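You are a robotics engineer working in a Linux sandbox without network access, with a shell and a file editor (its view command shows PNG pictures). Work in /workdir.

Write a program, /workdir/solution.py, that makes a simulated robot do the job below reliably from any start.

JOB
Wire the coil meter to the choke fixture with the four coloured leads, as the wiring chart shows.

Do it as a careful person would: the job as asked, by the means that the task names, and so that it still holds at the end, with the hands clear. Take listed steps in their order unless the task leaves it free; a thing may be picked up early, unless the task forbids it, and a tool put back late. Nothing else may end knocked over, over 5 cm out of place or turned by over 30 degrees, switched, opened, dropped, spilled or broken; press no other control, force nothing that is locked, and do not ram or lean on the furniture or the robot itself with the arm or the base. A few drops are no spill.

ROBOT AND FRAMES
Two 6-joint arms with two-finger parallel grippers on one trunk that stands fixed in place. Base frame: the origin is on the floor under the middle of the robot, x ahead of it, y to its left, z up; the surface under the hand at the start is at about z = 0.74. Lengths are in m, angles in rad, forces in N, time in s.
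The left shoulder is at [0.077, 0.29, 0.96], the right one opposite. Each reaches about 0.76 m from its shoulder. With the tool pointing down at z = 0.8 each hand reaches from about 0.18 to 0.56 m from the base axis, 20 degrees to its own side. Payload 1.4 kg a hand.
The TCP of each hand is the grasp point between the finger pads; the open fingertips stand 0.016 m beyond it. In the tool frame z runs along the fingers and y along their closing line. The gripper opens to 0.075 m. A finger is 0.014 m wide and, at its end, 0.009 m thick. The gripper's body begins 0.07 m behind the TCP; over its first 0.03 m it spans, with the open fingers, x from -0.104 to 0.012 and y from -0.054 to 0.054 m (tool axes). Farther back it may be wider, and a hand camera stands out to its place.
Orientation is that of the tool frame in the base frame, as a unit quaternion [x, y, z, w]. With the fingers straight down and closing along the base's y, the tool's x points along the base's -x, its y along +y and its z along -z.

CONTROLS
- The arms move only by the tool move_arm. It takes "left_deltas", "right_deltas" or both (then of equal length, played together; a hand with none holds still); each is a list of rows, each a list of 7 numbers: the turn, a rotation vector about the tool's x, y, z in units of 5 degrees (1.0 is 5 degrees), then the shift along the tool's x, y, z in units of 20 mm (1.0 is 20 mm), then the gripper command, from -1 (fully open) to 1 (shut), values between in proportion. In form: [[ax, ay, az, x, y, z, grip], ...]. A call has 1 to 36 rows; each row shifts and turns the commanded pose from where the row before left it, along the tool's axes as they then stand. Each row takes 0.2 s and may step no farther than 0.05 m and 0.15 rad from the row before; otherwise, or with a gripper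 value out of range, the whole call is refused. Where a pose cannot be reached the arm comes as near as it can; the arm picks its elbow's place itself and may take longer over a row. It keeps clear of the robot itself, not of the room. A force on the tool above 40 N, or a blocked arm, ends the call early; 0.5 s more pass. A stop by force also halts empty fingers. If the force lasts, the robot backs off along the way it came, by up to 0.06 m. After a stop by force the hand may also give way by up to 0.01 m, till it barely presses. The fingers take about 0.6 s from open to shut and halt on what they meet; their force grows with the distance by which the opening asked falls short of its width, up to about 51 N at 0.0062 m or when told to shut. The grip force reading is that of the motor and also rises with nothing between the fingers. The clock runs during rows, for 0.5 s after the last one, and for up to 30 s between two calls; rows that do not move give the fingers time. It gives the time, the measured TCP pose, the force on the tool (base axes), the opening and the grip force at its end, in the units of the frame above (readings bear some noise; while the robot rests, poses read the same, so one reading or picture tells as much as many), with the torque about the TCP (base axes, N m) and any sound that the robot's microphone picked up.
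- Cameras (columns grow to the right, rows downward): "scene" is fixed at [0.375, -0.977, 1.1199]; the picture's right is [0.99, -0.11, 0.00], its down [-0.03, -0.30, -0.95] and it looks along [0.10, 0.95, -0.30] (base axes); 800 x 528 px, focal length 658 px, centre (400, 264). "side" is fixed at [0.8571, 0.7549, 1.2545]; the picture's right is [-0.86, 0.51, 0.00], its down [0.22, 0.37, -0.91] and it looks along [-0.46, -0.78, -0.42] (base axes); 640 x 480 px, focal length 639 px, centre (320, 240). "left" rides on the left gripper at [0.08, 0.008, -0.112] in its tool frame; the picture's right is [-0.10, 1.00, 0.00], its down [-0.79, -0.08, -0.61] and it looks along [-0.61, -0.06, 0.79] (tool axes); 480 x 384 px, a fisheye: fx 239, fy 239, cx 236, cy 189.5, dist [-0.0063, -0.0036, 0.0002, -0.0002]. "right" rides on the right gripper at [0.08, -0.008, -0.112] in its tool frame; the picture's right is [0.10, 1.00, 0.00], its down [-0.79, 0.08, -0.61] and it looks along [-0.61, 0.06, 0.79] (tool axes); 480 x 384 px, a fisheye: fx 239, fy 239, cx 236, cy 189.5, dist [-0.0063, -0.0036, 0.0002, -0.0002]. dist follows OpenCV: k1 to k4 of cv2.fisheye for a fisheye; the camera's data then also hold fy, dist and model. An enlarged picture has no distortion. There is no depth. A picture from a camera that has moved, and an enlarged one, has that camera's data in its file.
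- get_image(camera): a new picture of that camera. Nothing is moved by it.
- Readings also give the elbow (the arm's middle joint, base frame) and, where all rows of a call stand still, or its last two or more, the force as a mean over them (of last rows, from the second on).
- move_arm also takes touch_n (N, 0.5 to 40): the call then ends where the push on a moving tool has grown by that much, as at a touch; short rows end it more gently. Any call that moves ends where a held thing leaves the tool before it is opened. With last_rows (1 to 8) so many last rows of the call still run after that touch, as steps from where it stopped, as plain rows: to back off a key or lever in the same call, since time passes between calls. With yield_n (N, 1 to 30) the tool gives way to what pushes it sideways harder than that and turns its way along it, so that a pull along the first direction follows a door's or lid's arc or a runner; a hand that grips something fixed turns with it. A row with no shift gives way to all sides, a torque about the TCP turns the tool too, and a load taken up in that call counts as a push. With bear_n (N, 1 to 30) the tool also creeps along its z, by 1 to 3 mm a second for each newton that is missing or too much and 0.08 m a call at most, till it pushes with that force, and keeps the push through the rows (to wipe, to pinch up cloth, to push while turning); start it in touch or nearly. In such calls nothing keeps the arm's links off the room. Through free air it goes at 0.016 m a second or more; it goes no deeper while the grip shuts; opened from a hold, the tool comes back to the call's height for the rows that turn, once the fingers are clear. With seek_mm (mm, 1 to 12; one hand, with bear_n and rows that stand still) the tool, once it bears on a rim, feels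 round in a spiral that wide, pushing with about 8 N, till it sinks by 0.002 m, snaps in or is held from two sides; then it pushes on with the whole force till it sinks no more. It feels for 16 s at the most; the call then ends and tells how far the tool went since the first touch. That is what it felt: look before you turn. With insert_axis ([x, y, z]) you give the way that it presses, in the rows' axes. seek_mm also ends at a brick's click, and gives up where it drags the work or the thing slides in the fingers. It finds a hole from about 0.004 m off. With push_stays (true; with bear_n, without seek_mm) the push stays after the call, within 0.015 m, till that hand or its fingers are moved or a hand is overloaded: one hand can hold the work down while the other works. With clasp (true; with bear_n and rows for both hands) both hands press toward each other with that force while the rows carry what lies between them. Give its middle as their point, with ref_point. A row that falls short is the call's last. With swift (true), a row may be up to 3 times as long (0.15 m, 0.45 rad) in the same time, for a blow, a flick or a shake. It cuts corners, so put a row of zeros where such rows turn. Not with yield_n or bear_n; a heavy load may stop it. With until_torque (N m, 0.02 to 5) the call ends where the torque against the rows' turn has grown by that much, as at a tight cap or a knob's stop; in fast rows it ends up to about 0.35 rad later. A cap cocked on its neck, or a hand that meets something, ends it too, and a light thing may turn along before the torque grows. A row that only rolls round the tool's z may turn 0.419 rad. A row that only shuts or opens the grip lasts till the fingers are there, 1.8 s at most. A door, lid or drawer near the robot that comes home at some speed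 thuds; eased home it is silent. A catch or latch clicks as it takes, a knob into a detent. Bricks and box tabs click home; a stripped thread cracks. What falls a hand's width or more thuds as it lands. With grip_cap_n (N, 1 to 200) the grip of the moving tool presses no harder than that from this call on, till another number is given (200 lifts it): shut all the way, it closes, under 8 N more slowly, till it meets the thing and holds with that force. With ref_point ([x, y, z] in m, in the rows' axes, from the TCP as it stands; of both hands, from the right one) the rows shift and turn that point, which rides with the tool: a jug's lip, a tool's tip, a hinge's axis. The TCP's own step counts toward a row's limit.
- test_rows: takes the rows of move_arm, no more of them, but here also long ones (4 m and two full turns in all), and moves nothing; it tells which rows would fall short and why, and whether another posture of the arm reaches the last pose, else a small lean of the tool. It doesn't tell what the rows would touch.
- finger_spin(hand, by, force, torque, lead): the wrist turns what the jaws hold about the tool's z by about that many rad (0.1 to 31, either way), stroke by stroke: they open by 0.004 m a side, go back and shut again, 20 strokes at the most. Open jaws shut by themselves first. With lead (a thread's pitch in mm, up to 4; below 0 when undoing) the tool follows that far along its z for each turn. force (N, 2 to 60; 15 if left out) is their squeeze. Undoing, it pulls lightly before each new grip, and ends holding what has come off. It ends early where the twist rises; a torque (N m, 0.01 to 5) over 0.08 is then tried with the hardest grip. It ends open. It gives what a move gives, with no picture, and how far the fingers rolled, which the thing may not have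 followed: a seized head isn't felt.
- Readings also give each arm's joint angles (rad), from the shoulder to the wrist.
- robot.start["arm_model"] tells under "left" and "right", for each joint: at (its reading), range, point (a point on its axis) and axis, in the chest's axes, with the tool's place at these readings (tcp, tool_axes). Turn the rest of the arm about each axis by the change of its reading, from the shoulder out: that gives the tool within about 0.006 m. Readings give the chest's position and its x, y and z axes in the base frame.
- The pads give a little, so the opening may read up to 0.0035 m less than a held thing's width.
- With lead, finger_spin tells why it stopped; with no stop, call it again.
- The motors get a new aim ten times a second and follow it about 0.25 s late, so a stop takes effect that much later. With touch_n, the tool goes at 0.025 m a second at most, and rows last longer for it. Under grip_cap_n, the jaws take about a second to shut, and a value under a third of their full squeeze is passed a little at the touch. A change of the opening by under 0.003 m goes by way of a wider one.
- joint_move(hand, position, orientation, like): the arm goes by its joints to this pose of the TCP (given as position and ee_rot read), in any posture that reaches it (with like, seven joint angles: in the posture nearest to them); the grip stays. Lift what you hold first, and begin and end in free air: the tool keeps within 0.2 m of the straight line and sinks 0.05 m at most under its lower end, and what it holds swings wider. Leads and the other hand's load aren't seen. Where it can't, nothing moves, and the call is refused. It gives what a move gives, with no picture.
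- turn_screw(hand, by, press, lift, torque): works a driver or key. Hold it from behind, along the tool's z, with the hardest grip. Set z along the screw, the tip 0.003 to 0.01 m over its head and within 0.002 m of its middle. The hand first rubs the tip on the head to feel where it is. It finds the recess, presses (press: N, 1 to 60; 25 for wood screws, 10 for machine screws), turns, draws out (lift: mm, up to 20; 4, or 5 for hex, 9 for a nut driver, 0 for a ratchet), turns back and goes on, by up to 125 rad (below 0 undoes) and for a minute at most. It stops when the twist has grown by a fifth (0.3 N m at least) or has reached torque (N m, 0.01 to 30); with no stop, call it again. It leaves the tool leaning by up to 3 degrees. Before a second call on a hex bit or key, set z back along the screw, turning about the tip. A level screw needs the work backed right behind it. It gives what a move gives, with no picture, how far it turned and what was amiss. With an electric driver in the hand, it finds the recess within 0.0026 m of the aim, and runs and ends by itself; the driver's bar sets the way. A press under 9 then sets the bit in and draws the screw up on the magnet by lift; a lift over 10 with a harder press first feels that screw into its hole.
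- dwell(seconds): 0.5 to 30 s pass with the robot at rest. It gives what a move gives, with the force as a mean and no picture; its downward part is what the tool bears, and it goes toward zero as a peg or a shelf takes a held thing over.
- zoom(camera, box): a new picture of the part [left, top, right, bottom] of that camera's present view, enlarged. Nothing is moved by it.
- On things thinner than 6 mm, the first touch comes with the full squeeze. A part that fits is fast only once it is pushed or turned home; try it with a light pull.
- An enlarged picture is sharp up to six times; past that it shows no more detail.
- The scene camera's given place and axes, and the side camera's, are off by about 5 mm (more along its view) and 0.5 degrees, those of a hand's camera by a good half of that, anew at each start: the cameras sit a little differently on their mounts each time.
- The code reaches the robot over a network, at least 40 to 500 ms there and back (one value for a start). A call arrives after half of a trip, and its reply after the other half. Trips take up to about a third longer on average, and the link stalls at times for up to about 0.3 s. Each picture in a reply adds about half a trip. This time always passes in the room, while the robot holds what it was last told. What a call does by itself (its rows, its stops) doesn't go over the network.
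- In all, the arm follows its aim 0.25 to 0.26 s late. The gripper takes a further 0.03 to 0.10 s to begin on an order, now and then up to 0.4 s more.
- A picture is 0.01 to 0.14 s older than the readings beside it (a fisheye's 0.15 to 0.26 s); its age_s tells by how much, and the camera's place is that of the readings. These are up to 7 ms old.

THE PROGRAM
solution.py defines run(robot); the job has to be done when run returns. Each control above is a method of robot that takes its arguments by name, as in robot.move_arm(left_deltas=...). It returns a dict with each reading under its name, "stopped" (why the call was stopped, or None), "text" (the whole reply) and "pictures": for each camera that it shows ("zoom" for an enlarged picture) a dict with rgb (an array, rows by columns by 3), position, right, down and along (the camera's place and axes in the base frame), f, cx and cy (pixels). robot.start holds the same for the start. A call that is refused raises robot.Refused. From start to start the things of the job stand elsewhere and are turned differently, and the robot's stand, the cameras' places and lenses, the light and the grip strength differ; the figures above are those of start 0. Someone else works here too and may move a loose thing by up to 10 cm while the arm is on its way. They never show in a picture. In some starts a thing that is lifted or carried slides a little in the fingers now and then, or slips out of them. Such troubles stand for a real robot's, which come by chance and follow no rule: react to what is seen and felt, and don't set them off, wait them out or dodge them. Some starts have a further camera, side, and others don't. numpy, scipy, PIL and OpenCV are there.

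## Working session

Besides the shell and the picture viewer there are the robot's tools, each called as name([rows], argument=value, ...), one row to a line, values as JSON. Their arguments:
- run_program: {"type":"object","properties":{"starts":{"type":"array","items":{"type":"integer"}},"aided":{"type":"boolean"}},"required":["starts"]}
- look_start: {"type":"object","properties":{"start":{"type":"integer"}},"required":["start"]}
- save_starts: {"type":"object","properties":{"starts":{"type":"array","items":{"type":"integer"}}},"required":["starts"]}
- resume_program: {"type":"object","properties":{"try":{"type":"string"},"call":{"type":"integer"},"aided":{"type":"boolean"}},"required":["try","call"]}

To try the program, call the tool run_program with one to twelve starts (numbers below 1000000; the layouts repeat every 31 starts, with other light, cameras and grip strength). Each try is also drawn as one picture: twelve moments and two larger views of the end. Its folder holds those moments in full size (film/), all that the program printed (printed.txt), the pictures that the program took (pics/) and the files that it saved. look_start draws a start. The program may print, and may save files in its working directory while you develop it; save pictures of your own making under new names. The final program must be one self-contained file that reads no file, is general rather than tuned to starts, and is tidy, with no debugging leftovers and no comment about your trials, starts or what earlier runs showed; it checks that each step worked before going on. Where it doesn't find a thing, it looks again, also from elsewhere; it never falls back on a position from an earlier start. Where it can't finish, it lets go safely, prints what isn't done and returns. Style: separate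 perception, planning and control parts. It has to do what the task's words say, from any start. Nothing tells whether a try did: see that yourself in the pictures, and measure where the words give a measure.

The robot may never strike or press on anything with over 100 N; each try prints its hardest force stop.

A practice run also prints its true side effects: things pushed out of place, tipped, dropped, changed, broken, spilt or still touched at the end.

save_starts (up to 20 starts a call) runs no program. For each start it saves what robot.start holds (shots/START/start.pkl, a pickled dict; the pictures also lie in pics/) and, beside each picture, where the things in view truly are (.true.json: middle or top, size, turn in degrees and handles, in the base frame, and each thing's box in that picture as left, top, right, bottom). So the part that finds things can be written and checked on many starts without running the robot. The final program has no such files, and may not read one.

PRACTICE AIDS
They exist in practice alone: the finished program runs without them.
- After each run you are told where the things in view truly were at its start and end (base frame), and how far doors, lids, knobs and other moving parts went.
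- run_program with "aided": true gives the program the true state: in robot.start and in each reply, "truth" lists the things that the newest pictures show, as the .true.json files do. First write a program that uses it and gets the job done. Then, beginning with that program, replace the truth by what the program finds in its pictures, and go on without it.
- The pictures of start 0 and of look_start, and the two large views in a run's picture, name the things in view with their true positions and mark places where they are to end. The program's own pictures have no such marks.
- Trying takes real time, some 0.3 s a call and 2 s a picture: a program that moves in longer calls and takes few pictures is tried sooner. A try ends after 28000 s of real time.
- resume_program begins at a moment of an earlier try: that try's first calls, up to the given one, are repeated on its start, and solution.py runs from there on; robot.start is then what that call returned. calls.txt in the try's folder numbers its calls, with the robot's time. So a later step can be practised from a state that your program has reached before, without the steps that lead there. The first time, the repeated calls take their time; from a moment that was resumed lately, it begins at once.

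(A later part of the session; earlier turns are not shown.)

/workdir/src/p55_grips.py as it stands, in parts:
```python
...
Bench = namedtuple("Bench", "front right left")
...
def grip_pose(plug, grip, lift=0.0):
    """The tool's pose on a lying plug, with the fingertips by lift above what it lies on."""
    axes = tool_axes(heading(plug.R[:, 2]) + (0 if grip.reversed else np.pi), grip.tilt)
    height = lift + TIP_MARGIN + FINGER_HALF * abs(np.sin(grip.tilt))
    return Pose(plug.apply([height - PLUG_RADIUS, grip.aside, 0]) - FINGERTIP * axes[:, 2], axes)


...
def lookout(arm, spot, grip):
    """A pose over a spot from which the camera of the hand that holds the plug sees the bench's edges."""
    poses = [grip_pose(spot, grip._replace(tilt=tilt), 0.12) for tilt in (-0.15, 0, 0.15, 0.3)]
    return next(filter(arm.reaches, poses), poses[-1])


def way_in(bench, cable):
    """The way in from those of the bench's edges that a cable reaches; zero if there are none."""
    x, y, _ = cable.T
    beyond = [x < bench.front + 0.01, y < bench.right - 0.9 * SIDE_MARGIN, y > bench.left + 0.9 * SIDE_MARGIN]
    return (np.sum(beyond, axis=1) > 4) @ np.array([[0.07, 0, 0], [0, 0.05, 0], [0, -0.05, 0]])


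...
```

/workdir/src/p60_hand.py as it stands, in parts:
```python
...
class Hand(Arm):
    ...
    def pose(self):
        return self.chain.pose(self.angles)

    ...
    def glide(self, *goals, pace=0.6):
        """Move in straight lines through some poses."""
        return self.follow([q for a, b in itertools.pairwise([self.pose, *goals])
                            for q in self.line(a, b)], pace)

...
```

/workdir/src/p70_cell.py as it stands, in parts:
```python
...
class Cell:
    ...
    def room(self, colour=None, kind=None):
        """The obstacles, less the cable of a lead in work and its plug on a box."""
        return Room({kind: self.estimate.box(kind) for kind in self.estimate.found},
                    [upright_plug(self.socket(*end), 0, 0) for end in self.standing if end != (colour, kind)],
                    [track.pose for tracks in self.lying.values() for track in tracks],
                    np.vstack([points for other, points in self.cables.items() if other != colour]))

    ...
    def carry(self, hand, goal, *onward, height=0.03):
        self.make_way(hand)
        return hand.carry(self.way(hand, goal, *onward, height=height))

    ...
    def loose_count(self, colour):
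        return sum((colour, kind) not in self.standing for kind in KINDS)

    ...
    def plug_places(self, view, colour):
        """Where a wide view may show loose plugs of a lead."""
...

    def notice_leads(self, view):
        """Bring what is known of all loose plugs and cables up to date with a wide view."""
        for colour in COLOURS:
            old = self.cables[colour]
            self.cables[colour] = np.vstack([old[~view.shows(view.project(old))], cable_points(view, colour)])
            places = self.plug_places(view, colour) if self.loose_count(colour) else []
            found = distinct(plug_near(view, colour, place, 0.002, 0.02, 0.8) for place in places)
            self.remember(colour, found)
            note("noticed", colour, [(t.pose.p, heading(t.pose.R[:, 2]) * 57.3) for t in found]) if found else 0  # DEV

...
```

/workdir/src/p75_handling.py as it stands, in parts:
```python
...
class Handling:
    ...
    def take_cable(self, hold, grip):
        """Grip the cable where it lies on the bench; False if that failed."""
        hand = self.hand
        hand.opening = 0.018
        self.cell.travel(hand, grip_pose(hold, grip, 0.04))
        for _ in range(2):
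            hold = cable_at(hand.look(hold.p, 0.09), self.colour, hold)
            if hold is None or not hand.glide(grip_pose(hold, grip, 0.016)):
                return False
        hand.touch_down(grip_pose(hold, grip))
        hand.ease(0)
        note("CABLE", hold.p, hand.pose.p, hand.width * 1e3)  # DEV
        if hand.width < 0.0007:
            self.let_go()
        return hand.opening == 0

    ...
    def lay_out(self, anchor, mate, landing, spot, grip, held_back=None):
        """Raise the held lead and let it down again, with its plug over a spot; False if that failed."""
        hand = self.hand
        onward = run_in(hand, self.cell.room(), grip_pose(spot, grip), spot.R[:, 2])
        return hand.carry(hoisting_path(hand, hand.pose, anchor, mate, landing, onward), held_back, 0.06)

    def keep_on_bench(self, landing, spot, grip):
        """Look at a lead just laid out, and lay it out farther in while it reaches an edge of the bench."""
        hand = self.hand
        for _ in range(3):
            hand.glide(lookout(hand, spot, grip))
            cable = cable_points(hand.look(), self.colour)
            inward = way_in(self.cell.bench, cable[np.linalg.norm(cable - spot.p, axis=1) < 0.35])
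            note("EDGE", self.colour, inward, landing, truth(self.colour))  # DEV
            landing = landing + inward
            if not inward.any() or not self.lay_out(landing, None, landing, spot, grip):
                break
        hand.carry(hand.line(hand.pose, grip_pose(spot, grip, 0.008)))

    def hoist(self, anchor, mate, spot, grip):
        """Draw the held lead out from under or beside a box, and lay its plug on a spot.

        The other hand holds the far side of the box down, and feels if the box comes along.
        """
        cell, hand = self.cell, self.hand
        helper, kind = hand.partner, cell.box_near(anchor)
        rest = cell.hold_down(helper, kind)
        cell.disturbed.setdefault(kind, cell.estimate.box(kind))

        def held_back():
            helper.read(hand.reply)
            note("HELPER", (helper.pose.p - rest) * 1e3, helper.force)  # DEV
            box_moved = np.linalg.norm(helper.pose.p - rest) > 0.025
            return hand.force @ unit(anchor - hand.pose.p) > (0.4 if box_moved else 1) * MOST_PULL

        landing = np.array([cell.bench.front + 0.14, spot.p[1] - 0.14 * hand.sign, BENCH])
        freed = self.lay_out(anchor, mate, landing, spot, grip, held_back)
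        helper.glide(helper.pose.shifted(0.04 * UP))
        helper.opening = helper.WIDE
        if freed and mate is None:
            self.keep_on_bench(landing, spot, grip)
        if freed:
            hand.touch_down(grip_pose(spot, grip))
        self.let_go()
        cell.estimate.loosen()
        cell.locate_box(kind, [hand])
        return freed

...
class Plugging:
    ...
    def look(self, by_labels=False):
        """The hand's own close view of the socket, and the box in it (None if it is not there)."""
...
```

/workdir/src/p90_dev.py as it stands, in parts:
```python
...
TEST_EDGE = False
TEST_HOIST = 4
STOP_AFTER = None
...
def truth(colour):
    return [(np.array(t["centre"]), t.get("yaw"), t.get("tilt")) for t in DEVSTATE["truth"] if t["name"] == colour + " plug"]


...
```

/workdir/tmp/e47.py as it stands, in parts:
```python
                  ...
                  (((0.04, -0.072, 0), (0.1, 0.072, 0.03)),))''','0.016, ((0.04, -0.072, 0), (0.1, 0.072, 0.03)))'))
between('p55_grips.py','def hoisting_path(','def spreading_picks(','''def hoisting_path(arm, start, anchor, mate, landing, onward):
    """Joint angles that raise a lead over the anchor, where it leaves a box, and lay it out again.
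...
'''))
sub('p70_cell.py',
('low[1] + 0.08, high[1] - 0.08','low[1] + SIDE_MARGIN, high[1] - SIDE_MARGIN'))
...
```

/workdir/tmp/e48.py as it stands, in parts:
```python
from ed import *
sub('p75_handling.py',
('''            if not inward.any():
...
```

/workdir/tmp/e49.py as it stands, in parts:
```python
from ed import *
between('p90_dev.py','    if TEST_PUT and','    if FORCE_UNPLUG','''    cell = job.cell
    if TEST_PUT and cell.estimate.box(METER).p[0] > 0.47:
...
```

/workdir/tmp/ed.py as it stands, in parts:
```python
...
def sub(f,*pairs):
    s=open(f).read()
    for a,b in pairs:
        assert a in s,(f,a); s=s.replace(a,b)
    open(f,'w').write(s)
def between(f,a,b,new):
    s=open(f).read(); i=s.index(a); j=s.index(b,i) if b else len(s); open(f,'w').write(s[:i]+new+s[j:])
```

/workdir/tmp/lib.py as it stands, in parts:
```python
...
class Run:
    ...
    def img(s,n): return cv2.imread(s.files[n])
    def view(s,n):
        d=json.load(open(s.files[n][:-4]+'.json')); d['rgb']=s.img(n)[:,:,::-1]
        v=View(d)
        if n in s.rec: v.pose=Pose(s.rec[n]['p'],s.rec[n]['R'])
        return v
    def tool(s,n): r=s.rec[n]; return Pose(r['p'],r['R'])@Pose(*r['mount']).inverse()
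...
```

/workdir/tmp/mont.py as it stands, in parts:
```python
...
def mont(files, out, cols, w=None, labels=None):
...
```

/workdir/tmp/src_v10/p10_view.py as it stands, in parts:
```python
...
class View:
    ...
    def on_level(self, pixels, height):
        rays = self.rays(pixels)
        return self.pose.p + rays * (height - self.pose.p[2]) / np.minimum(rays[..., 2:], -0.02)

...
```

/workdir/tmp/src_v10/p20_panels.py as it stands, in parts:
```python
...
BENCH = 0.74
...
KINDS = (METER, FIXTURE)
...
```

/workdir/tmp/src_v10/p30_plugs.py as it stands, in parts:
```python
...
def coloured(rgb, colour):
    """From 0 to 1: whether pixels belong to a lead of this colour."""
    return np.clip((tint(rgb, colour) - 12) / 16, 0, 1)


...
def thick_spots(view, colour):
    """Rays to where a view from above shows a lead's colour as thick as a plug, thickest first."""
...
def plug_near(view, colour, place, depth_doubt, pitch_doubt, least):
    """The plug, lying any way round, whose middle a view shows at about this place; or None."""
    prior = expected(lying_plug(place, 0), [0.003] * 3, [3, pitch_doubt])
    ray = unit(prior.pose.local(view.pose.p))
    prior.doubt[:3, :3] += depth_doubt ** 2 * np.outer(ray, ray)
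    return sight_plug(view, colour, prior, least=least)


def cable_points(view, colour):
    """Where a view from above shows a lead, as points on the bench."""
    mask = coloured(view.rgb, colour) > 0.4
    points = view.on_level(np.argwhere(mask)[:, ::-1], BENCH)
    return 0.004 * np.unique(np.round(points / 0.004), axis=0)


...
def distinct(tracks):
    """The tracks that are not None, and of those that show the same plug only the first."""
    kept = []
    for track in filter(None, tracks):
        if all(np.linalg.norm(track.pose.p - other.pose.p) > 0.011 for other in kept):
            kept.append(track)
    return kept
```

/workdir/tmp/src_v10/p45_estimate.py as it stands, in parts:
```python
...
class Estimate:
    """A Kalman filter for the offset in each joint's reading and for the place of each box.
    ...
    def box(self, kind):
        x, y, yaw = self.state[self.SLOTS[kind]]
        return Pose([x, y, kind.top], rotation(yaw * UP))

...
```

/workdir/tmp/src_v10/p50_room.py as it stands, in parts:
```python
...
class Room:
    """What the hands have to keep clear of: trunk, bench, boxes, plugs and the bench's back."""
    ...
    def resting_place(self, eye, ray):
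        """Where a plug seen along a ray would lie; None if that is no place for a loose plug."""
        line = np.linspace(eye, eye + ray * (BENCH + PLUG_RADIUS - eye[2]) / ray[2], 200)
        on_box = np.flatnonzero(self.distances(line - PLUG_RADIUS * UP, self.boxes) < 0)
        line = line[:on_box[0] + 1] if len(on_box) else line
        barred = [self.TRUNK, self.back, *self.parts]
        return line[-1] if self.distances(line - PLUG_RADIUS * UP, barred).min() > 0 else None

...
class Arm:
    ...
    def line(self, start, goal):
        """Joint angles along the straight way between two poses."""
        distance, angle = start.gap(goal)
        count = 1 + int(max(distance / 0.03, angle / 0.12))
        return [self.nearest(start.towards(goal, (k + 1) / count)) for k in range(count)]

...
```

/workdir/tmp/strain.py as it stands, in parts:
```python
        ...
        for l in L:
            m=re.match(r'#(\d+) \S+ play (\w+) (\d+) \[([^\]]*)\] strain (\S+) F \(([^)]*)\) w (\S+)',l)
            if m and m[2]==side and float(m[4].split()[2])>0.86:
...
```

```bash
cd /workdir/tmp; python - <<'E'
from lib import *
T=[]
for name,n,c in (('035_start9',70,'green'),('035_start9',309,'green'),('035_start3',135,'green'),('035_start15',123,'yellow')):
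    R=Run(name); v=R.view(n); im=R.img(n).copy(); m=coloured(v.rgb,c)>0.4; T.append(im.copy()); im[m]=(255,0,255); T.append(im)
for name,n in (('035_start3',147),('035_start15',135),('035_start21',134),('035_start21',189)):
    R=Run(name); T.append(R.img(max(k for k in R.files if k<=n-1)))
mont(T,'/workdir/tmp/a.png',4)
E
sed -n '/^def coloured/,/^def thick/p' /workdir/src/p30_plugs.py; sed -n 1,30p /workdir/src/p30_plugs.py
```

```text
def coloured(rgb, colour):
    """From 0 to 1: whether pixels belong to a lead of this colour."""
    return np.clip((tint(rgb, colour) - 12) / 16, 0, 1)


def lying_plug(place, pin_heading, pitch=0.0):
    """The pose of a plug on its side, with x upwards and the pin raised by pitch."""
    pin = bearing(pin_heading)
    return Pose(place, np.column_stack([UP, np.cross(pin, UP), pin]) @ rotation([0, pitch, 0]))


def levelled(plug):
    return lying_plug(plug.p, heading(plug.R[:, 2]))


def upright_plug(socket, azimuth, gap):
    """The pose of a plug whose body is by gap over a socket, with x against the azimuth."""
    back = -bearing(azimuth)
    return Pose(socket + (gap + PLUG_HALF) * UP, np.column_stack([back, np.cross(-UP, back), -UP]))


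def tip_of(plug):
    return plug.apply([0, 0, PLUG_HALF + PIN_LENGTH])


def plug_edges():
    """A plug's outline as seen from its x side: points, tangents and the way into the plug."""
    edges = []
    for across in np.array([[0, -1.0, 0], [0, 1.0, 0]]):
        edges += [(PLUG_RADIUS * across + z * UP, UP, -across)
                  for z in np.linspace(-0.9, 0.9, 20) * PLUG_HALF]
        edges += [(across * (0.004 - 0.0012 * share) - (PLUG_HALF + share * SLEEVE_LENGTH) * UP,
                   UP, -across) for share in np.linspace(0.25, 0.85, 6)]
        for end, shares in ((1, np.linspace(0.42, 0.8, 7)), (-1, np.linspace(0.68, 0.8, 4))):
            for share in shares:
                out = share * across + [np.sqrt(1 - share ** 2), 0, 0]
                edges.append((0.92 * PLUG_RADIUS * out + end * PLUG_HALF * UP, np.cross(UP, out),
                              -end * UP))
    return np.array(edges).transpose(1, 0, 2)


PLUG_EDGES = plug_edges()


def plug_outline(eye, pose, fingers):
    """A plug's outline from an eye; parts hidden by its body or the fingers weigh nothing."""
    x, y, z = pose.local(eye)
    edges = PLUG_EDGES.copy()
    along = edges[0, :, 2]
    edges[:, along * z > 0, 0] *= -1
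    beyond = (-along - PLUG_HALF) * np.hypot(x, y)
    shown = (beyond <= 0) | (beyond > 0.95 * PLUG_RADIUS * abs(z))
    points, tangents, rising = edges @ (pose.R @ rotation(np.arctan2(y, x) * UP)).T
    if fingers is not None:
        shown &= ~behind_fingers(fingers, eye, points + pose.p)
    return points + pose.p, tangents, rising, shown.astype(float)


def likely_turns(view, track):
    """Turns about a plug's x and y that its doubt allows and that look different, with their cost."""
    pose, spread = track.pose, np.sqrt(np.diag(track.doubt)[3:5])
    ranges = [0.1 * np.arange(-n, n + 1) for n in np.minimum(30 * spread, [31, 13]).astype(int)]
    turns = np.array(list(itertools.product(*ranges)))
    costs = np.sum((turns / spread) ** 2, axis=1)
    turns, costs = turns[np.argsort(costs)], np.sort(costs)
    axes = pose.R @ Rotation.from_euler("XY", turns).as_matrix()
    looks = (view.project(pose.p + 0.02 * axes[..., 2]) - view.project(pose.p)) / view.scale_at(pose.p)
    _, firsts = np.unique(np.round(looks / 0.0018), axis=0, return_index=True)
    return [(axes[k], costs[k]) for k in firsts if costs[k] < 10]


def search_plug(view, image, track, fingers):
    """The pose within a track's doubt at which a plug's outline fits the image best.

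    Colour behind the tail, and none before the pin, tell the two ends apart.
    """
    pose, scale = track.pose, view.scale_at(track.pose.p)
    middle, cell = view.project(pose.p), max(scale / 900, 1)
    slopes = (view.project(pose.apply(1e-4 * np.eye(3))) - middle).T / 1e-4
    spread = slopes @ track.doubt[:3, :3] @ slopes.T + cell ** 2 * np.eye(2)
    reach, size = int(3 * np.sqrt(spread.diagonal().max()) / cell), int(0.05 * scale / cell)
    grid = cell * np.stack(np.meshgrid(*[np.arange(-reach - size, reach + size + 1)] * 2), axis=-1)
    patch = sample(cv2.GaussianBlur(image, (0, 0), 0.4 * cell), middle + grid)
    layers = np.array([*np.moveaxis(edge_directions(patch), -1, 0), np.clip(patch / 40, 0, 1)])
    windows = np.lib.stride_tricks.sliding_window_view(layers, (2 * reach + 1,) * 2, axis=(1, 2))
    offsets = grid[size:-size, size:-size]
    far = np.sum(offsets @ np.linalg.inv(spread) * offsets, axis=-1)
    penalty = np.float32(0.008 * far + (far > 10))
    marks = np.outer([-1, 1], np.linspace(0.024, 0.033, 4)).ravel()

    def gather(layer, pixels, weights):
        cells = np.clip(np.round((pixels - middle) / cell).astype(int) + size, 0, 2 * size)
        return np.tensordot(np.float32(weights), windows[layer, cells[:, 1], cells[:, 0]], 1)

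    best, result = 0.2, None
    for axes, cost in likely_turns(view, track):
        points, tangents, rising, shown = plug_outline(view.pose.p, Pose(pose.p, axes), fingers)
        if shown.sum() < 16:
            continue
        pixels, normals = edge_normals(view, points, tangents, rising)
        score = (sum(gather(k, pixels, normals[:, k] * shown / shown.sum()) for k in (0, 1))
                 + gather(2, view.project(pose.p + np.outer(marks, axes[:, 2])), -0.04 * np.sign(marks))
                 - penalty - 0.008 * cost)
        if score.max() > best:
            best, offset = score.max(), offsets.reshape(-1, 2)[score.argmax()]
            shift = track.doubt[:3, :3] @ slopes.T @ np.linalg.solve(spread, offset)
            result = Pose(pose.apply(shift), axes)
    return result


def sight_plug(view, colour, track, fingers=None, least=0.55):
    """A track improved by what a view shows; None if less than least of the outline is there."""
    image = np.minimum(tint(view.rgb, colour), 60)
    guess = search_plug(view, image, track, fingers)
    if guess is None:
        return None
    wide = max(2.5, 0.0018 * view.scale_at(guess.p))
    loose = np.clip(np.sqrt(np.diag(track.doubt)), [0.001] * 3 + [0.03, 0.03, 0], [0.01] * 3 + [0.2] * 3)
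    fit = fit_outline(view, image, lambda pose: plug_outline(view.pose.p, pose, fingers), guess, loose,
                      [wide, 0.7 * wide, max(0.4 * wide, 2.2), 2.2], 2.0)
    seen = fit.met.sum() / max(plug_outline(view.pose.p, fit.pose, fingers)[3].sum(), 20)

    ray = fit.pose.local(view.pose.p)
    across = unit(np.cross(ray, UP))
    noise = 4 * fit.doubt + np.diag([0.0003] * 3 + [0.012] * 3) ** 2
    noise[:3, :3] += 0.03 ** 2 * np.outer(ray, ray)
    noise[3:, 3:] += 0.25 ** 2 * np.outer(across, across)
    change = np.eye(6)
    change[:3, :3] = fit.pose.R.T @ track.pose.R
    doubt = change @ track.doubt @ change.T
    x, y, z = track.pose.R.T @ fit.pose.R[:, 2]
    miss = np.r_[(fit.pose.p - track.pose.p) @ fit.pose.R, np.arctan2(-y, z), np.arcsin(x), 0]
    kept = noise @ np.linalg.inv(doubt + noise)
    back = -kept @ miss
    note("sight", colour, seen, int(fit.met.sum()), miss * [1e3, 1e3, 1e3, 57.3, 57.3, 0], back * [1e3, 1e3, 1e3, 57.3, 57.3, 0])  # DEV
    if seen < least:
        return None
    return Track(fit.pose @ Pose(back[:3], rotation(back[3:])), kept @ doubt, seen)


def thick_spots(view, colour):


# ======================================================================
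# Perception: the fingers
# ======================================================================

# A finger's outline as its camera sees it: tool x, distance out from the pad, tool z.
FINGER_CORNERS = 1e-3 * np.array([[7.6, 15.95, -36.2], [5.9, 7.47, -11.35], [6.2, 2.58, 14.8],
                                  [6.2, 0, 14.8], [-6.7, 0, 14.8], [-28, 0, -15.2]])
FINGERTIP, FINGER_HALF = 0.0148, 0.0065
Fingers = namedtuple("Fingers", "pose width")


def finger_profile(z):
    """How thick a finger is, and how far back along the tool's x it reaches, at the tool's z."""
    return (np.interp(z, [-0.036, -0.011, FINGERTIP], [0.016, 0.0076, 0.0026]),
            np.interp(z, [-0.054, -0.015, FINGERTIP], [-0.095, -0.028, -FINGER_HALF]))


def behind_fingers(fingers, eye, points, margin=0.0008):
    lines = points[:, None] + np.linspace(0, 0.045, 31)[:, None] * unit(eye - points)[:, None]
    x, y, z = np.moveaxis(fingers.pose.local(lines), -1, 0)
    out, (thick, rear) = np.abs(y) - fingers.width / 2, finger_profile(z)
    return np.any((out > -margin) & (out < thick + margin) & (x > rear - margin)
                  & (x < FINGER_HALF + margin) & (z < FINGERTIP + margin), axis=1)


def finger_edges(opening):
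    edges = []
    for side in (-1, 1):
```

View /workdir/tmp/a.png

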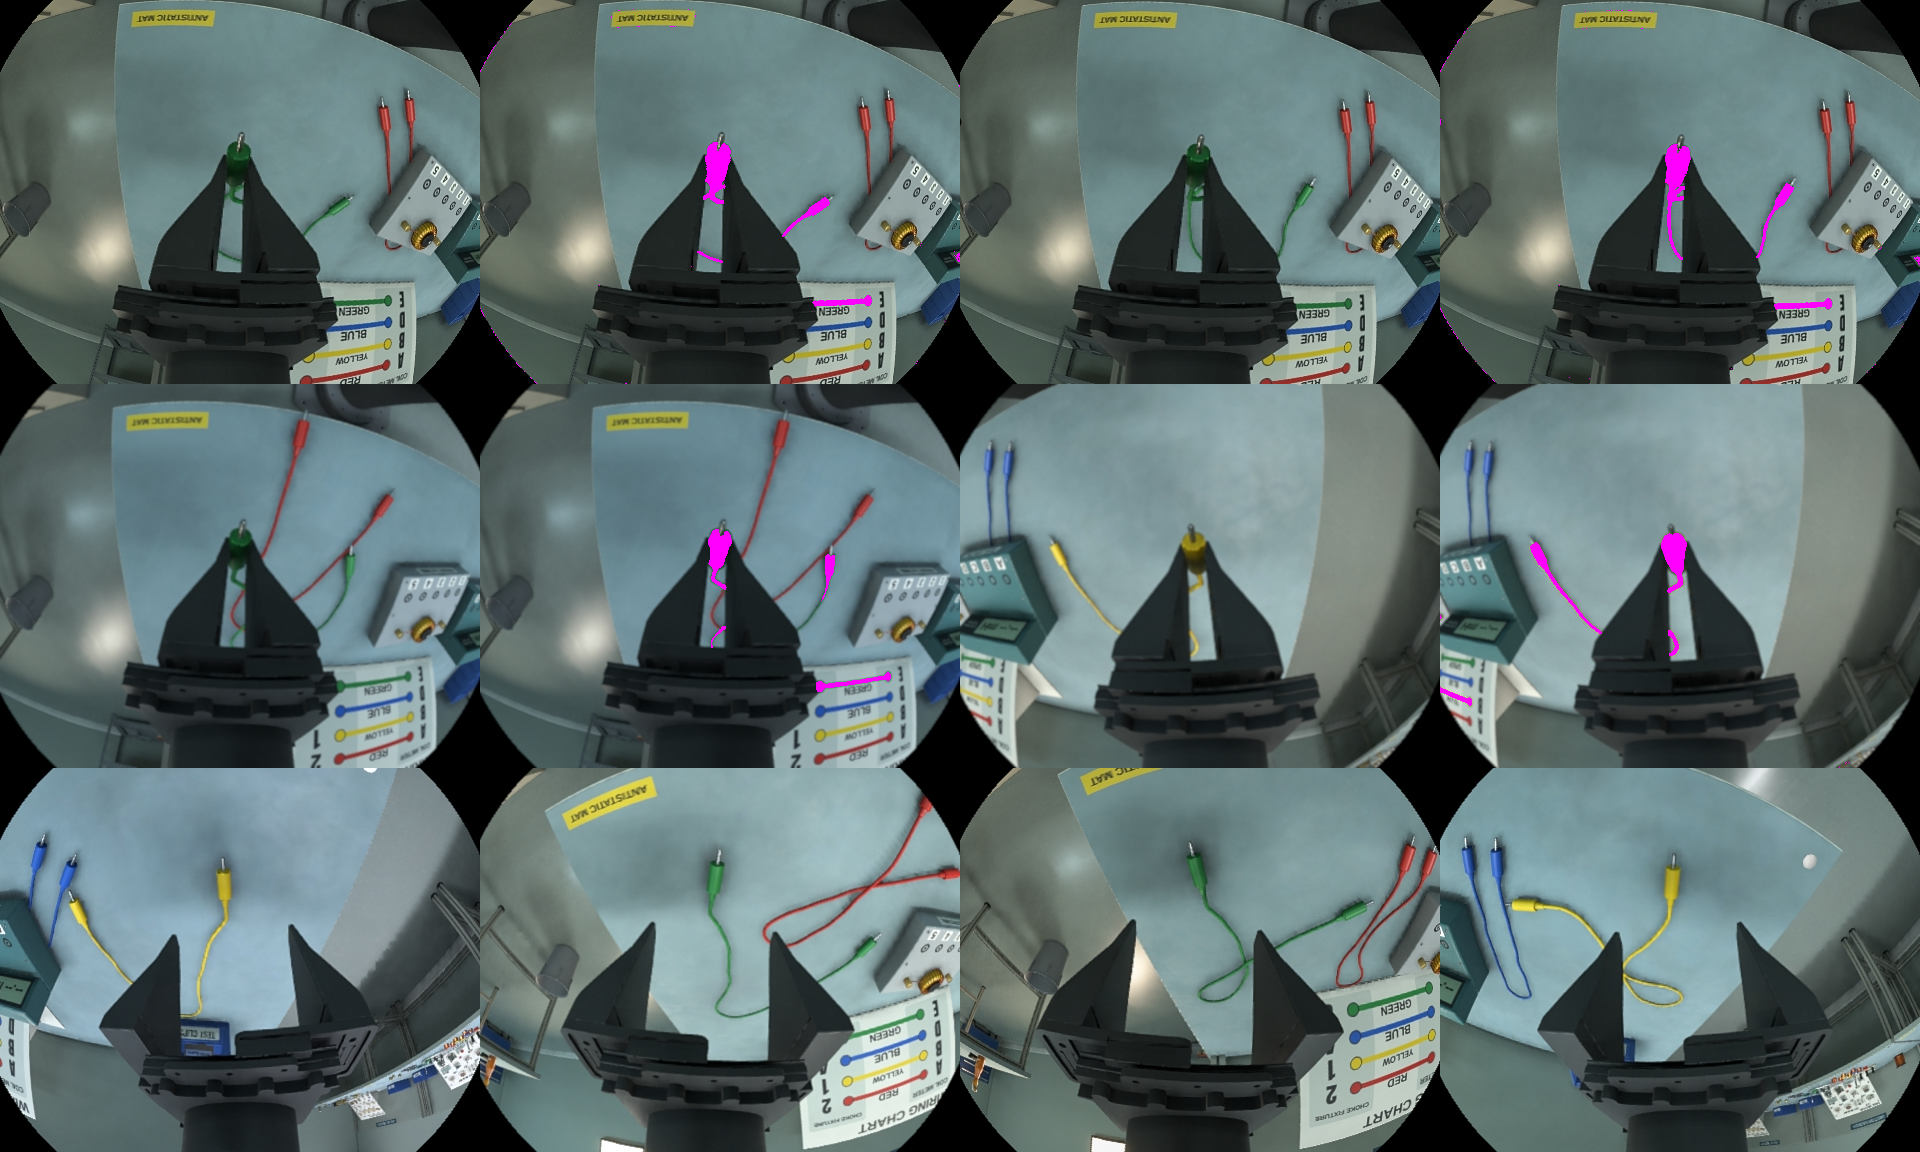

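```bash
cd /workdir; sed -n 1,75p src/p10_view.py; sed -n '/^def thick_spots/,/^def cable_points/p' src/p30_plugs.py;  grep -n "def mat_points" -A14 src/*.py
```

```text
# ======================================================================
# Perception: pictures
# ======================================================================

class View:
    """A picture with its camera model; the camera's axes are right, down, along."""

    def __init__(self, data):
        axes = np.transpose([data["right"], data["down"], data["along"]])
        self.pose = Pose(data["position"], nearest_rotation(axes))
        self.f = float(data["f"])
        self.focal = np.array([self.f, data.get("fy", self.f)], float)
        self.centre = np.array([data["cx"], data["cy"]], float) - 0.5
        self.fisheye = np.array(data["dist"], float) if data.get("model") == "fisheye" else None
        self.rgb = np.asarray(data["rgb"], np.float32)
        self.green = np.ascontiguousarray(self.rgb[..., 1])
        self.size = np.array(self.rgb.shape[1::-1])

    def placed(self, pose):
        view = copy.copy(self)
        view.pose = pose
        return view

    def _stretch(self, angle):
        k, a = self.fisheye, angle * angle
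        return 1 + a * (k[0] + a * (k[1] + a * (k[2] + a * k[3])))

    def project(self, points):
        q = self.pose.local(points)
        if self.fisheye is None:
            plane = q[..., :2] / np.maximum(q[..., 2:], 1e-4)
        else:
            radius = np.linalg.norm(q[..., :2], axis=-1, keepdims=True) + 1e-12
            angle = np.minimum(np.arctan2(radius, q[..., 2:]), 1.8)
            plane = q[..., :2] / radius * angle * self._stretch(angle)
        return plane * self.focal + self.centre

    def rays(self, pixels):
        plane = (np.asarray(pixels, float) - self.centre) / self.focal
        if self.fisheye is None:
            q = np.concatenate([plane, np.ones_like(plane[..., :1])], -1)
        else:
            radius = np.linalg.norm(plane, axis=-1, keepdims=True) + 1e-12
            angle = radius
            for _ in range(4):
                angle = radius / self._stretch(angle)
            q = np.concatenate([plane / radius * np.sin(angle), np.cos(angle)], -1)
        return unit(q) @ self.pose.R.T

    def on_level(self, pixels, height):
        rays = self.rays(pixels)
        return self.pose.p + rays * (height - self.pose.p[2]) / np.minimum(rays[..., 2:], -0.02)

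    def shows(self, pixels, margin=2):
        return np.all((pixels >= margin) & (pixels <= self.size - 1 - margin), axis=-1)

    def scale_at(self, point):
        """Pixels per metre at a point."""
        q = self.pose.local(point)
        return self.f / (np.linalg.norm(q) if self.fisheye is not None else max(q[2], 1e-3))


def sample(image, pixels):
    """Values of an image at a two-dimensional array of pixel positions."""
    pixels = np.asarray(pixels, np.float32)
    return cv2.remap(image, pixels[..., 0], pixels[..., 1], cv2.INTER_LINEAR,
                     borderMode=cv2.BORDER_REPLICATE)


class Plan:
    """A view redrawn as a map of one level: columns run along x, rows along y."""

    def __init__(self, view, height, cell):
        grid = np.stack(np.meshgrid(*[np.linspace(0, n - 1, 25) for n in view.size]), axis=-1)
        reach = 1.25 * (view.pose.p[2] - height)
def thick_spots(view, colour):
    """Rays to where a view from above shows a lead's colour as thick as a plug, thickest first."""
    plan = Plan(view, BENCH + PLUG_RADIUS, 0.0016)
    mask = plan.of(coloured(view.rgb, colour)) * plan.valid
    narrow, wide = (cv2.GaussianBlur(mask, (0, 0), blur / plan.cell) for blur in (0.005, 0.016))
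    cells = peaks(np.where(wide < 0.6, narrow + 0.3 * wide, 0), 0.01 / plan.cell, 0.55)
    return [unit(plan.points[cell] - view.pose.p) for cell in cells[:8]]


def plug_near(view, colour, place, depth_doubt, pitch_doubt, least):
    """The plug, lying any way round, whose middle a view shows at about this place; or None."""
    prior = expected(lying_plug(place, 0), [0.003] * 3, [3, pitch_doubt])
    ray = unit(prior.pose.local(view.pose.p))
    prior.doubt[:3, :3] += depth_doubt ** 2 * np.outer(ray, ray)
    return sight_plug(view, colour, prior, least=least)


def cable_points(view, colour):
src/p20_panels.py:242:def mat_points(view):
src/p20_panels.py-243-    """Where a view from above shows the bench's mat, which fills most of its middle."""
src/p20_panels.py-244-    plan = Plan(view, BENCH, 0.008)
src/p20_panels.py-245-    r, g, b = np.log(np.moveaxis(plan.of(cv2.GaussianBlur(view.rgb, (0, 0), 1.5)), -1, 0) + 10)
src/p20_panels.py-246-    shade = np.stack([(g + b) / 2 - r, b - g, 0.12 * g], axis=-1)
src/p20_panels.py-247-    middle = np.linalg.norm(plan.pixels - view.centre, axis=-1) < 0.3 * view.size[1]
src/p20_panels.py-248-    alike = plan.valid & (np.abs(shade - np.median(shade[middle], axis=0)).max(axis=-1) < 0.065)
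src/p20_panels.py-249-    _, patches = cv2.connectedComponents(cv2.morphologyEx(np.uint8(alike), cv2.MORPH_OPEN, np.ones((3, 3))),
src/p20_panels.py-250-                                         connectivity=4)
src/p20_panels.py-251-    return plan.points[np.isin(patches, patches[middle & (patches > 0)])]
```

```bash
cd /workdir/tmp; python - <<'E'
from ed import *
sub('p30_plugs.py',
("""    \"\"\"Where a view from above shows a lead, as points on the bench.\"\"\"
    mask = coloured(view.rgb, colour) > 0.4
    points = view.on_level(np.argwhere(mask)[:, ::-1], BENCH)
""","""    \"\"\"Where a view from above shows a lead, as points on the bench; the lens's coloured rim is left out.\"\"\"
    pixels = np.argwhere(coloured(view.rgb, colour) > 0.4)[:, ::-1]
    points = view.on_level(pixels[np.linalg.norm(pixels - view.centre, axis=1) < 1.04 * view.f], BENCH)
"""))
sub('p55_grips.py',("np.array([[0.07, 0, 0], [0, 0.05, 0], [0, -0.05, 0]])","np.array([[0.05, 0, 0], [0, 0.04, 0], [0, -0.04, 0]])"))
sub('p75_handling.py',("cell.bench.front + 0.14, spot.p[1] - 0.14 * hand.sign","cell.bench.front + 0.1, spot.p[1] - 0.06 * hand.sign"),
("""        for _ in range(3):
            hand.glide(lookout""","""        for _ in range(2):
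            hand.glide(lookout"""))
sub('p90_dev.py',("TEST_HOIST = 4","TEST_HOIST = 0"))
E
python - <<'E'
from lib import *
import re
# rim radius, and replay of every edge check
for d in sorted(glob.glob('/workdir/runs/03[45]_*')):
    R=Run(os.path.basename(d)); c0=next(l for l in R.log if ' caught ' in l); 
    rel=np.array(re.findall(r'\[([^\]]*)\]',c0)[-1].split(),float)
    mx=[np.array(re.findall(r'\[([^\]]*)\]',l)[-1].split(),float) for l in R.log[:R.log.index(c0)] if re.search(r'observe \w+ meter',l)][-1]
    bench=Bench(*(rel+mx[[0,1,1]])); out=[]
    for l in R.log:
        if ' EDGE ' in l:
            n=int(l.split()[0][1:]); col=l.split()[3]; old=np.array(re.findall(r'\[([^\]]*)\]',l)[0].split(),float)
            v=R.view(n); cab=cable_points(v,col); sp=R.tool(n).p*[1,1,0]+[0,0,BENCH]
            new=way_in(bench,cab[np.linalg.norm(cab-sp,axis=1)<.35])
            out.append(f'{int(old.any())}{int(new.any())}')
    im=R.view(min(R.files, key=lambda k:abs(k-int(c0.split()[0][1:])))); 
    if im.fisheye is not None:
        px=np.argwhere(im.rgb.sum(-1)<12)[:,::-1]; r=np.linalg.norm(px-im.centre,axis=1); rim=np.percentile(r[r>230],1)/im.f
    else: rim=0
    print(d[-12:],' '.join(out),'rim %.3f'%rim)
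E
```

```text
034_start102 00 rim 1.110
034_start107 11 00 00 rim 1.110
034_start108 00 00 11 00 11 00 00 11 00 rim 1.108
034_start111 11 00 11 00 11 11 11 rim 1.111
034_start113 00 00 11 00 rim 1.114
034_start117 00 00 00 00 rim 1.108
034_start119  rim 1.111
034_start122 00 00 rim 1.108
/034_start94 11 00 11 00 11 00 00 00 11 rim 1.108
/034_start96 11 00 00 00 00 00 00 00 rim 1.107
/034_start97 11 00 00 11 00 rim 1.111
/034_start98 00 rim 1.111
/035_start15 00 00 00 00 rim 1.111
/035_start21 00 00 00 00 rim 1.108
s/035_start3 00 00 00 rim 1.112
s/035_start9 11 11 11 00 11 11 11 00 rim 1.107
```

```bash
cd /workdir/tmp; python - <<'E'
from lib import *
R=Run('035_start9'); print([l for l in R.log if ' caught ' in l])
for n in (70,309):
    v=R.view(n); px=np.argwhere(coloured(v.rgb,'green')>0.4)[:,::-1]; P=v.on_level(px,BENCH); sp=R.tool(n).p*[1,1,0]+[0,0,BENCH]
    k=(np.linalg.norm(P-sp,axis=1)<.35)&((P[:,0]<.24)|(P[:,1]<-.69))
    print(n,sp,v.pose.p,v.centre,v.f); print(np.c_[px[k],np.linalg.norm(px[k]-v.centre,axis=1)/v.f,P[k]][:40])
    print(v.rgb[px[k][:,1],px[k][:,0]][:10])
E
grep -n "def tint" -B8 -A12 /workdir/src/p30_plugs.py
```

```text
["#24 41s caught {'red': array([ 0.364, -0.312,  0.74 ])} [-0.224 -0.636 0.406]"]
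70 [ 0.336 -0.57   0.74 ] [ 0.276 -0.578  0.997] [235.5 189. ] 239.0
[[153.      9.      0.828   0.215  -0.667   0.74 ]
 [208.      9.      0.762   0.216  -0.608   0.74 ]
 [138.     10.      0.853   0.215  -0.684   0.74 ]
 [139.     10.      0.851   0.215  -0.683   0.74 ]
 [215.     15.      0.733   0.223  -0.6     0.74 ]
 [131.     16.      0.846   0.221  -0.692   0.74 ]
 [215.     16.      0.729   0.224  -0.6     0.74 ]
 [131.     17.      0.842   0.222  -0.692   0.74 ]
 [ 31.     23.      1.102   0.198  -0.851   0.74 ]
 [ 30.     24.      1.103   0.199  -0.853   0.74 ]
 [ 29.     25.      1.103   0.2    -0.855   0.74 ]
 [157.     26.      0.757   0.235  -0.66    0.74 ]
 [158.     26.      0.755   0.236  -0.659   0.74 ]
 [159.     26.      0.753   0.236  -0.658   0.74 ]
 [190.     26.      0.708   0.236  -0.625   0.74 ]
 [191.     26.      0.707   0.236  -0.624   0.74 ]
 [192.     26.      0.706   0.236  -0.623   0.74 ]
 [193.     26.      0.705   0.236  -0.622   0.74 ]
 [195.     26.      0.703   0.236  -0.62    0.74 ]
 [137.     27.      0.793   0.235  -0.683   0.74 ]
 [138.     27.      0.791   0.235  -0.682   0.74 ]
 [ 27.     28.      1.102   0.204  -0.859   0.74 ]
 [ 24.     31.      1.105   0.206  -0.865   0.74 ]
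 [ 24.     32.      1.102   0.208  -0.865   0.74 ]
 [ 21.     36.      1.102   0.212  -0.872   0.74 ]
 [ 20.     37.      1.103   0.213  -0.874   0.74 ]
 [ 17.     42.      1.102   0.219  -0.881   0.74 ]
 [ 15.     45.      1.102   0.222  -0.886   0.74 ]
 [ 14.     46.      1.103   0.223  -0.889   0.74 ]
 [ 13.     47.      1.104   0.224  -0.891   0.74 ]
 [ 13.     48.      1.102   0.226  -0.891   0.74 ]
 [ 12.     49.      1.103   0.227  -0.894   0.74 ]
 [ 11.     50.      1.105   0.228  -0.896   0.74 ]
 [ 11.     51.      1.103   0.229  -0.896   0.74 ]
 [ 10.     52.      1.104   0.23   -0.899   0.74 ]
 [ 10.     53.      1.102   0.232  -0.899   0.74 ]
 [  9.     54.      1.103   0.233  -0.901   0.74 ]
 [  8.     56.      1.103   0.235  -0.904   0.74 ]]
[[106. 126. 105.]
 [111. 132. 110.]
 [104. 125. 104.]
 [104. 124. 101.]
 [114. 136. 111.]
 [105. 126. 104.]
 [115. 137. 115.]
 [106. 126. 101.]
 [  6.  10.   3.]
 [ 11.  16.  11.]]
309 [ 0.336 -0.569  0.74 ] [ 0.276 -0.577  0.997] [235.5 189. ] 239.0
[[167.     10.      0.802   0.215  -0.651   0.74 ]
 [169.     10.      0.799   0.216  -0.649   0.74 ]
 [171.     10.      0.796   0.216  -0.647   0.74 ]
 [176.     10.      0.789   0.216  -0.642   0.74 ]
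 [178.     10.      0.787   0.216  -0.64    0.74 ]
 [181.     10.      0.783   0.216  -0.636   0.74 ]
 [182.     10.      0.782   0.216  -0.635   0.74 ]
 [188.     10.      0.775   0.216  -0.629   0.74 ]
 [189.     10.      0.774   0.216  -0.628   0.74 ]
 [190.     10.      0.773   0.216  -0.627   0.74 ]
 [191.     10.      0.772   0.216  -0.626   0.74 ]
 [145.     11.      0.836   0.215  -0.676   0.74 ]
 [211.     11.      0.752   0.217  -0.605   0.74 ]
 [ 27.     28.      1.102   0.202  -0.86    0.74 ]
 [143.     28.      0.777   0.235  -0.677   0.74 ]
 [146.     28.      0.771   0.235  -0.673   0.74 ]
 [201.     28.      0.689   0.236  -0.613   0.74 ]
 [202.     28.      0.688   0.236  -0.612   0.74 ]
 [ 24.     31.      1.105   0.204  -0.867   0.74 ]
 [ 24.     32.      1.102   0.206  -0.867   0.74 ]
 [ 23.     33.      1.103   0.207  -0.869   0.74 ]
 [ 19.     39.      1.102   0.214  -0.878   0.74 ]
 [ 18.     40.      1.103   0.215  -0.88    0.74 ]
 [ 17.     41.      1.104   0.216  -0.883   0.74 ]
 [ 17.     42.      1.102   0.217  -0.883   0.74 ]
 [ 15.     45.      1.102   0.221  -0.887   0.74 ]
 [ 13.     48.      1.102   0.224  -0.892   0.74 ]
 [ 11.     51.      1.103   0.227  -0.898   0.74 ]
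 [ 10.     53.      1.102   0.23   -0.9     0.74 ]]
[[111. 132. 110.]
 [109. 130. 109.]
 [112. 133. 111.]
 [111. 132. 107.]
 [110. 131. 102.]
 [109. 130. 105.]
 [108. 129. 105.]
 [109. 130. 108.]
 [110. 131. 108.]
 [109. 130. 107.]]
72-    """A track from a pose and the doubt in it: three shifts, and the turns about x and y."""
73-    return Track(pose, np.diag(np.r_[shifts, turns, 1e-3] ** 2), 0.0)
74-
75-
76-def widened(track, shifts, turns):
77-    return track._replace(doubt=track.doubt + expected(track.pose, shifts, turns).doubt)
78-
79-
80:def tint(rgb, colour):
81-    """How strongly pixels have a lead's colour: about 50 on the lead, under 10 elsewhere."""
82-    r, g, b = np.moveaxis(rgb, -1, 0)
83-    excess = {"red": r - np.maximum(g, b) - 1.5 * np.maximum(g - b, 0),
84-              "yellow": np.minimum(r, g) - b - np.abs(r - g),
85-              "blue": b - np.maximum(r, g),
86-              "green": 1.3 * (g - np.maximum(r, b))}[colour]
87-    return (100 * np.maximum(excess, 0) / (np.maximum(np.maximum(r, g), b) + 15)).astype(np.float32)
88-
89-
90-def coloured(rgb, colour):
91-    """From 0 to 1: whether pixels belong to a lead of this colour."""
92-    return np.clip((tint(rgb, colour) - 12) / 16, 0, 1)
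```

```bash
cd /workdir/tmp; python - <<'E'
from ed import *
between('p75_handling.py','    def keep_on_bench','    def hoist','''    def keep_on_bench(self, landing, spot, grip):
        """Look at a lead just laid out, and lay it out farther in while it hangs over an edge of the bench."""
        cell, hand = self.cell, self.hand
        for _ in range(2):
            hand.glide(lookout(hand, spot, grip))
            view = hand.look()
            cable = cable_points(view, self.colour)
            inward = way_in(cell.bench, cable[np.linalg.norm(cable - spot.p, axis=1) < 0.35])
            note("EDGE", self.colour, inward, landing, len(cell.plugs_in(view, self.colour)), truth(self.colour))  # DEV
            if not inward.any() or cell.plugs_in(view, self.colour):
                break
            landing = landing + inward
            if not self.lay_out(landing, None, landing, spot, grip):
                break
        hand.carry(hand.line(hand.pose, grip_pose(spot, grip, 0.008)))

''')
sub('p70_cell.py',
("""    def notice_leads(self, view):
""","""    def plugs_in(self, view, colour):
        \"\"\"The loose plugs of a lead that a wide view shows plainly.\"\"\"
        return distinct(plug_near(view, colour, place, 0.002, 0.02, 0.8) for place in self.plug_places(view, colour))

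    def notice_leads(self, view):
"""),
("""            places = self.plug_places(view, colour) if self.loose_count(colour) else []
            found = distinct(plug_near(view, colour, place, 0.002, 0.02, 0.8) for place in places)
""","""            found = self.plugs_in(view, colour) if self.loose_count(colour) else []
"""))
E
python - <<'E'
from lib import *
import re
note=lambda *a:None
import lib; lib.note=note
for d in sorted(glob.glob('/workdir/runs/03[45]_*')):
    R=Run(os.path.basename(d)); out=[]
    for l in R.log:
        if ' EDGE ' in l:
            n=int(l.split()[0][1:]); col=l.split()[3]; old=np.array(re.findall(r'\[([^\]]*)\]',l)[0].split(),float)
            tr=[np.array(x.split(),float) for x in re.findall(r'\[([^\]]*)\]',l)[-2:]]; low=min(t[2] for t in tr)
            v=R.view(n); E=Estimate(); E.state=R.rec[n]['state']; room=Room({k:E.box(k) for k in KINDS})
            pl=[p for p in (room.resting_place(v.pose.p,r) for r in thick_spots(v,col)) if p is not None]
            f=distinct(plug_near(v,col,p,0.002,0.02,0.8) for p in pl)
            out.append(f'{"E" if old.any() else "-"}{"H" if low<.73 else "-"}{len(f)}')
    print(d[-12:],' '.join(out))
E
```

```text
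034_start102 --1
034_start107 EH0 --0 --1
034_start108 --0 --0 E-1 --0 E-1 --0 --0 EH0 --1
034_start111 EH0 --0 EH0 --0 E-1 E-1 E-1
034_start113 --1 --1 E-1 --1
034_start117 --1 --0 --1 --1
034_start119 
034_start122 --0 --0
/034_start94 E-0 --0 E-1 --0 E-1 --1 --1 --1 E-1
/034_start96 EH0 --0 --0 --0 --0 --0 --0 --0
/034_start97 EH0 --1 --0 EH0 --1
/034_start98 --1
/035_start15 --1 --1 --0 --1
/035_start21 --1 --1 --1 --1
s/035_start3 --1 --1 --1
s/035_start9 E-1 E-1 E-1 --1 E-1 E-1 E-1 --1
```

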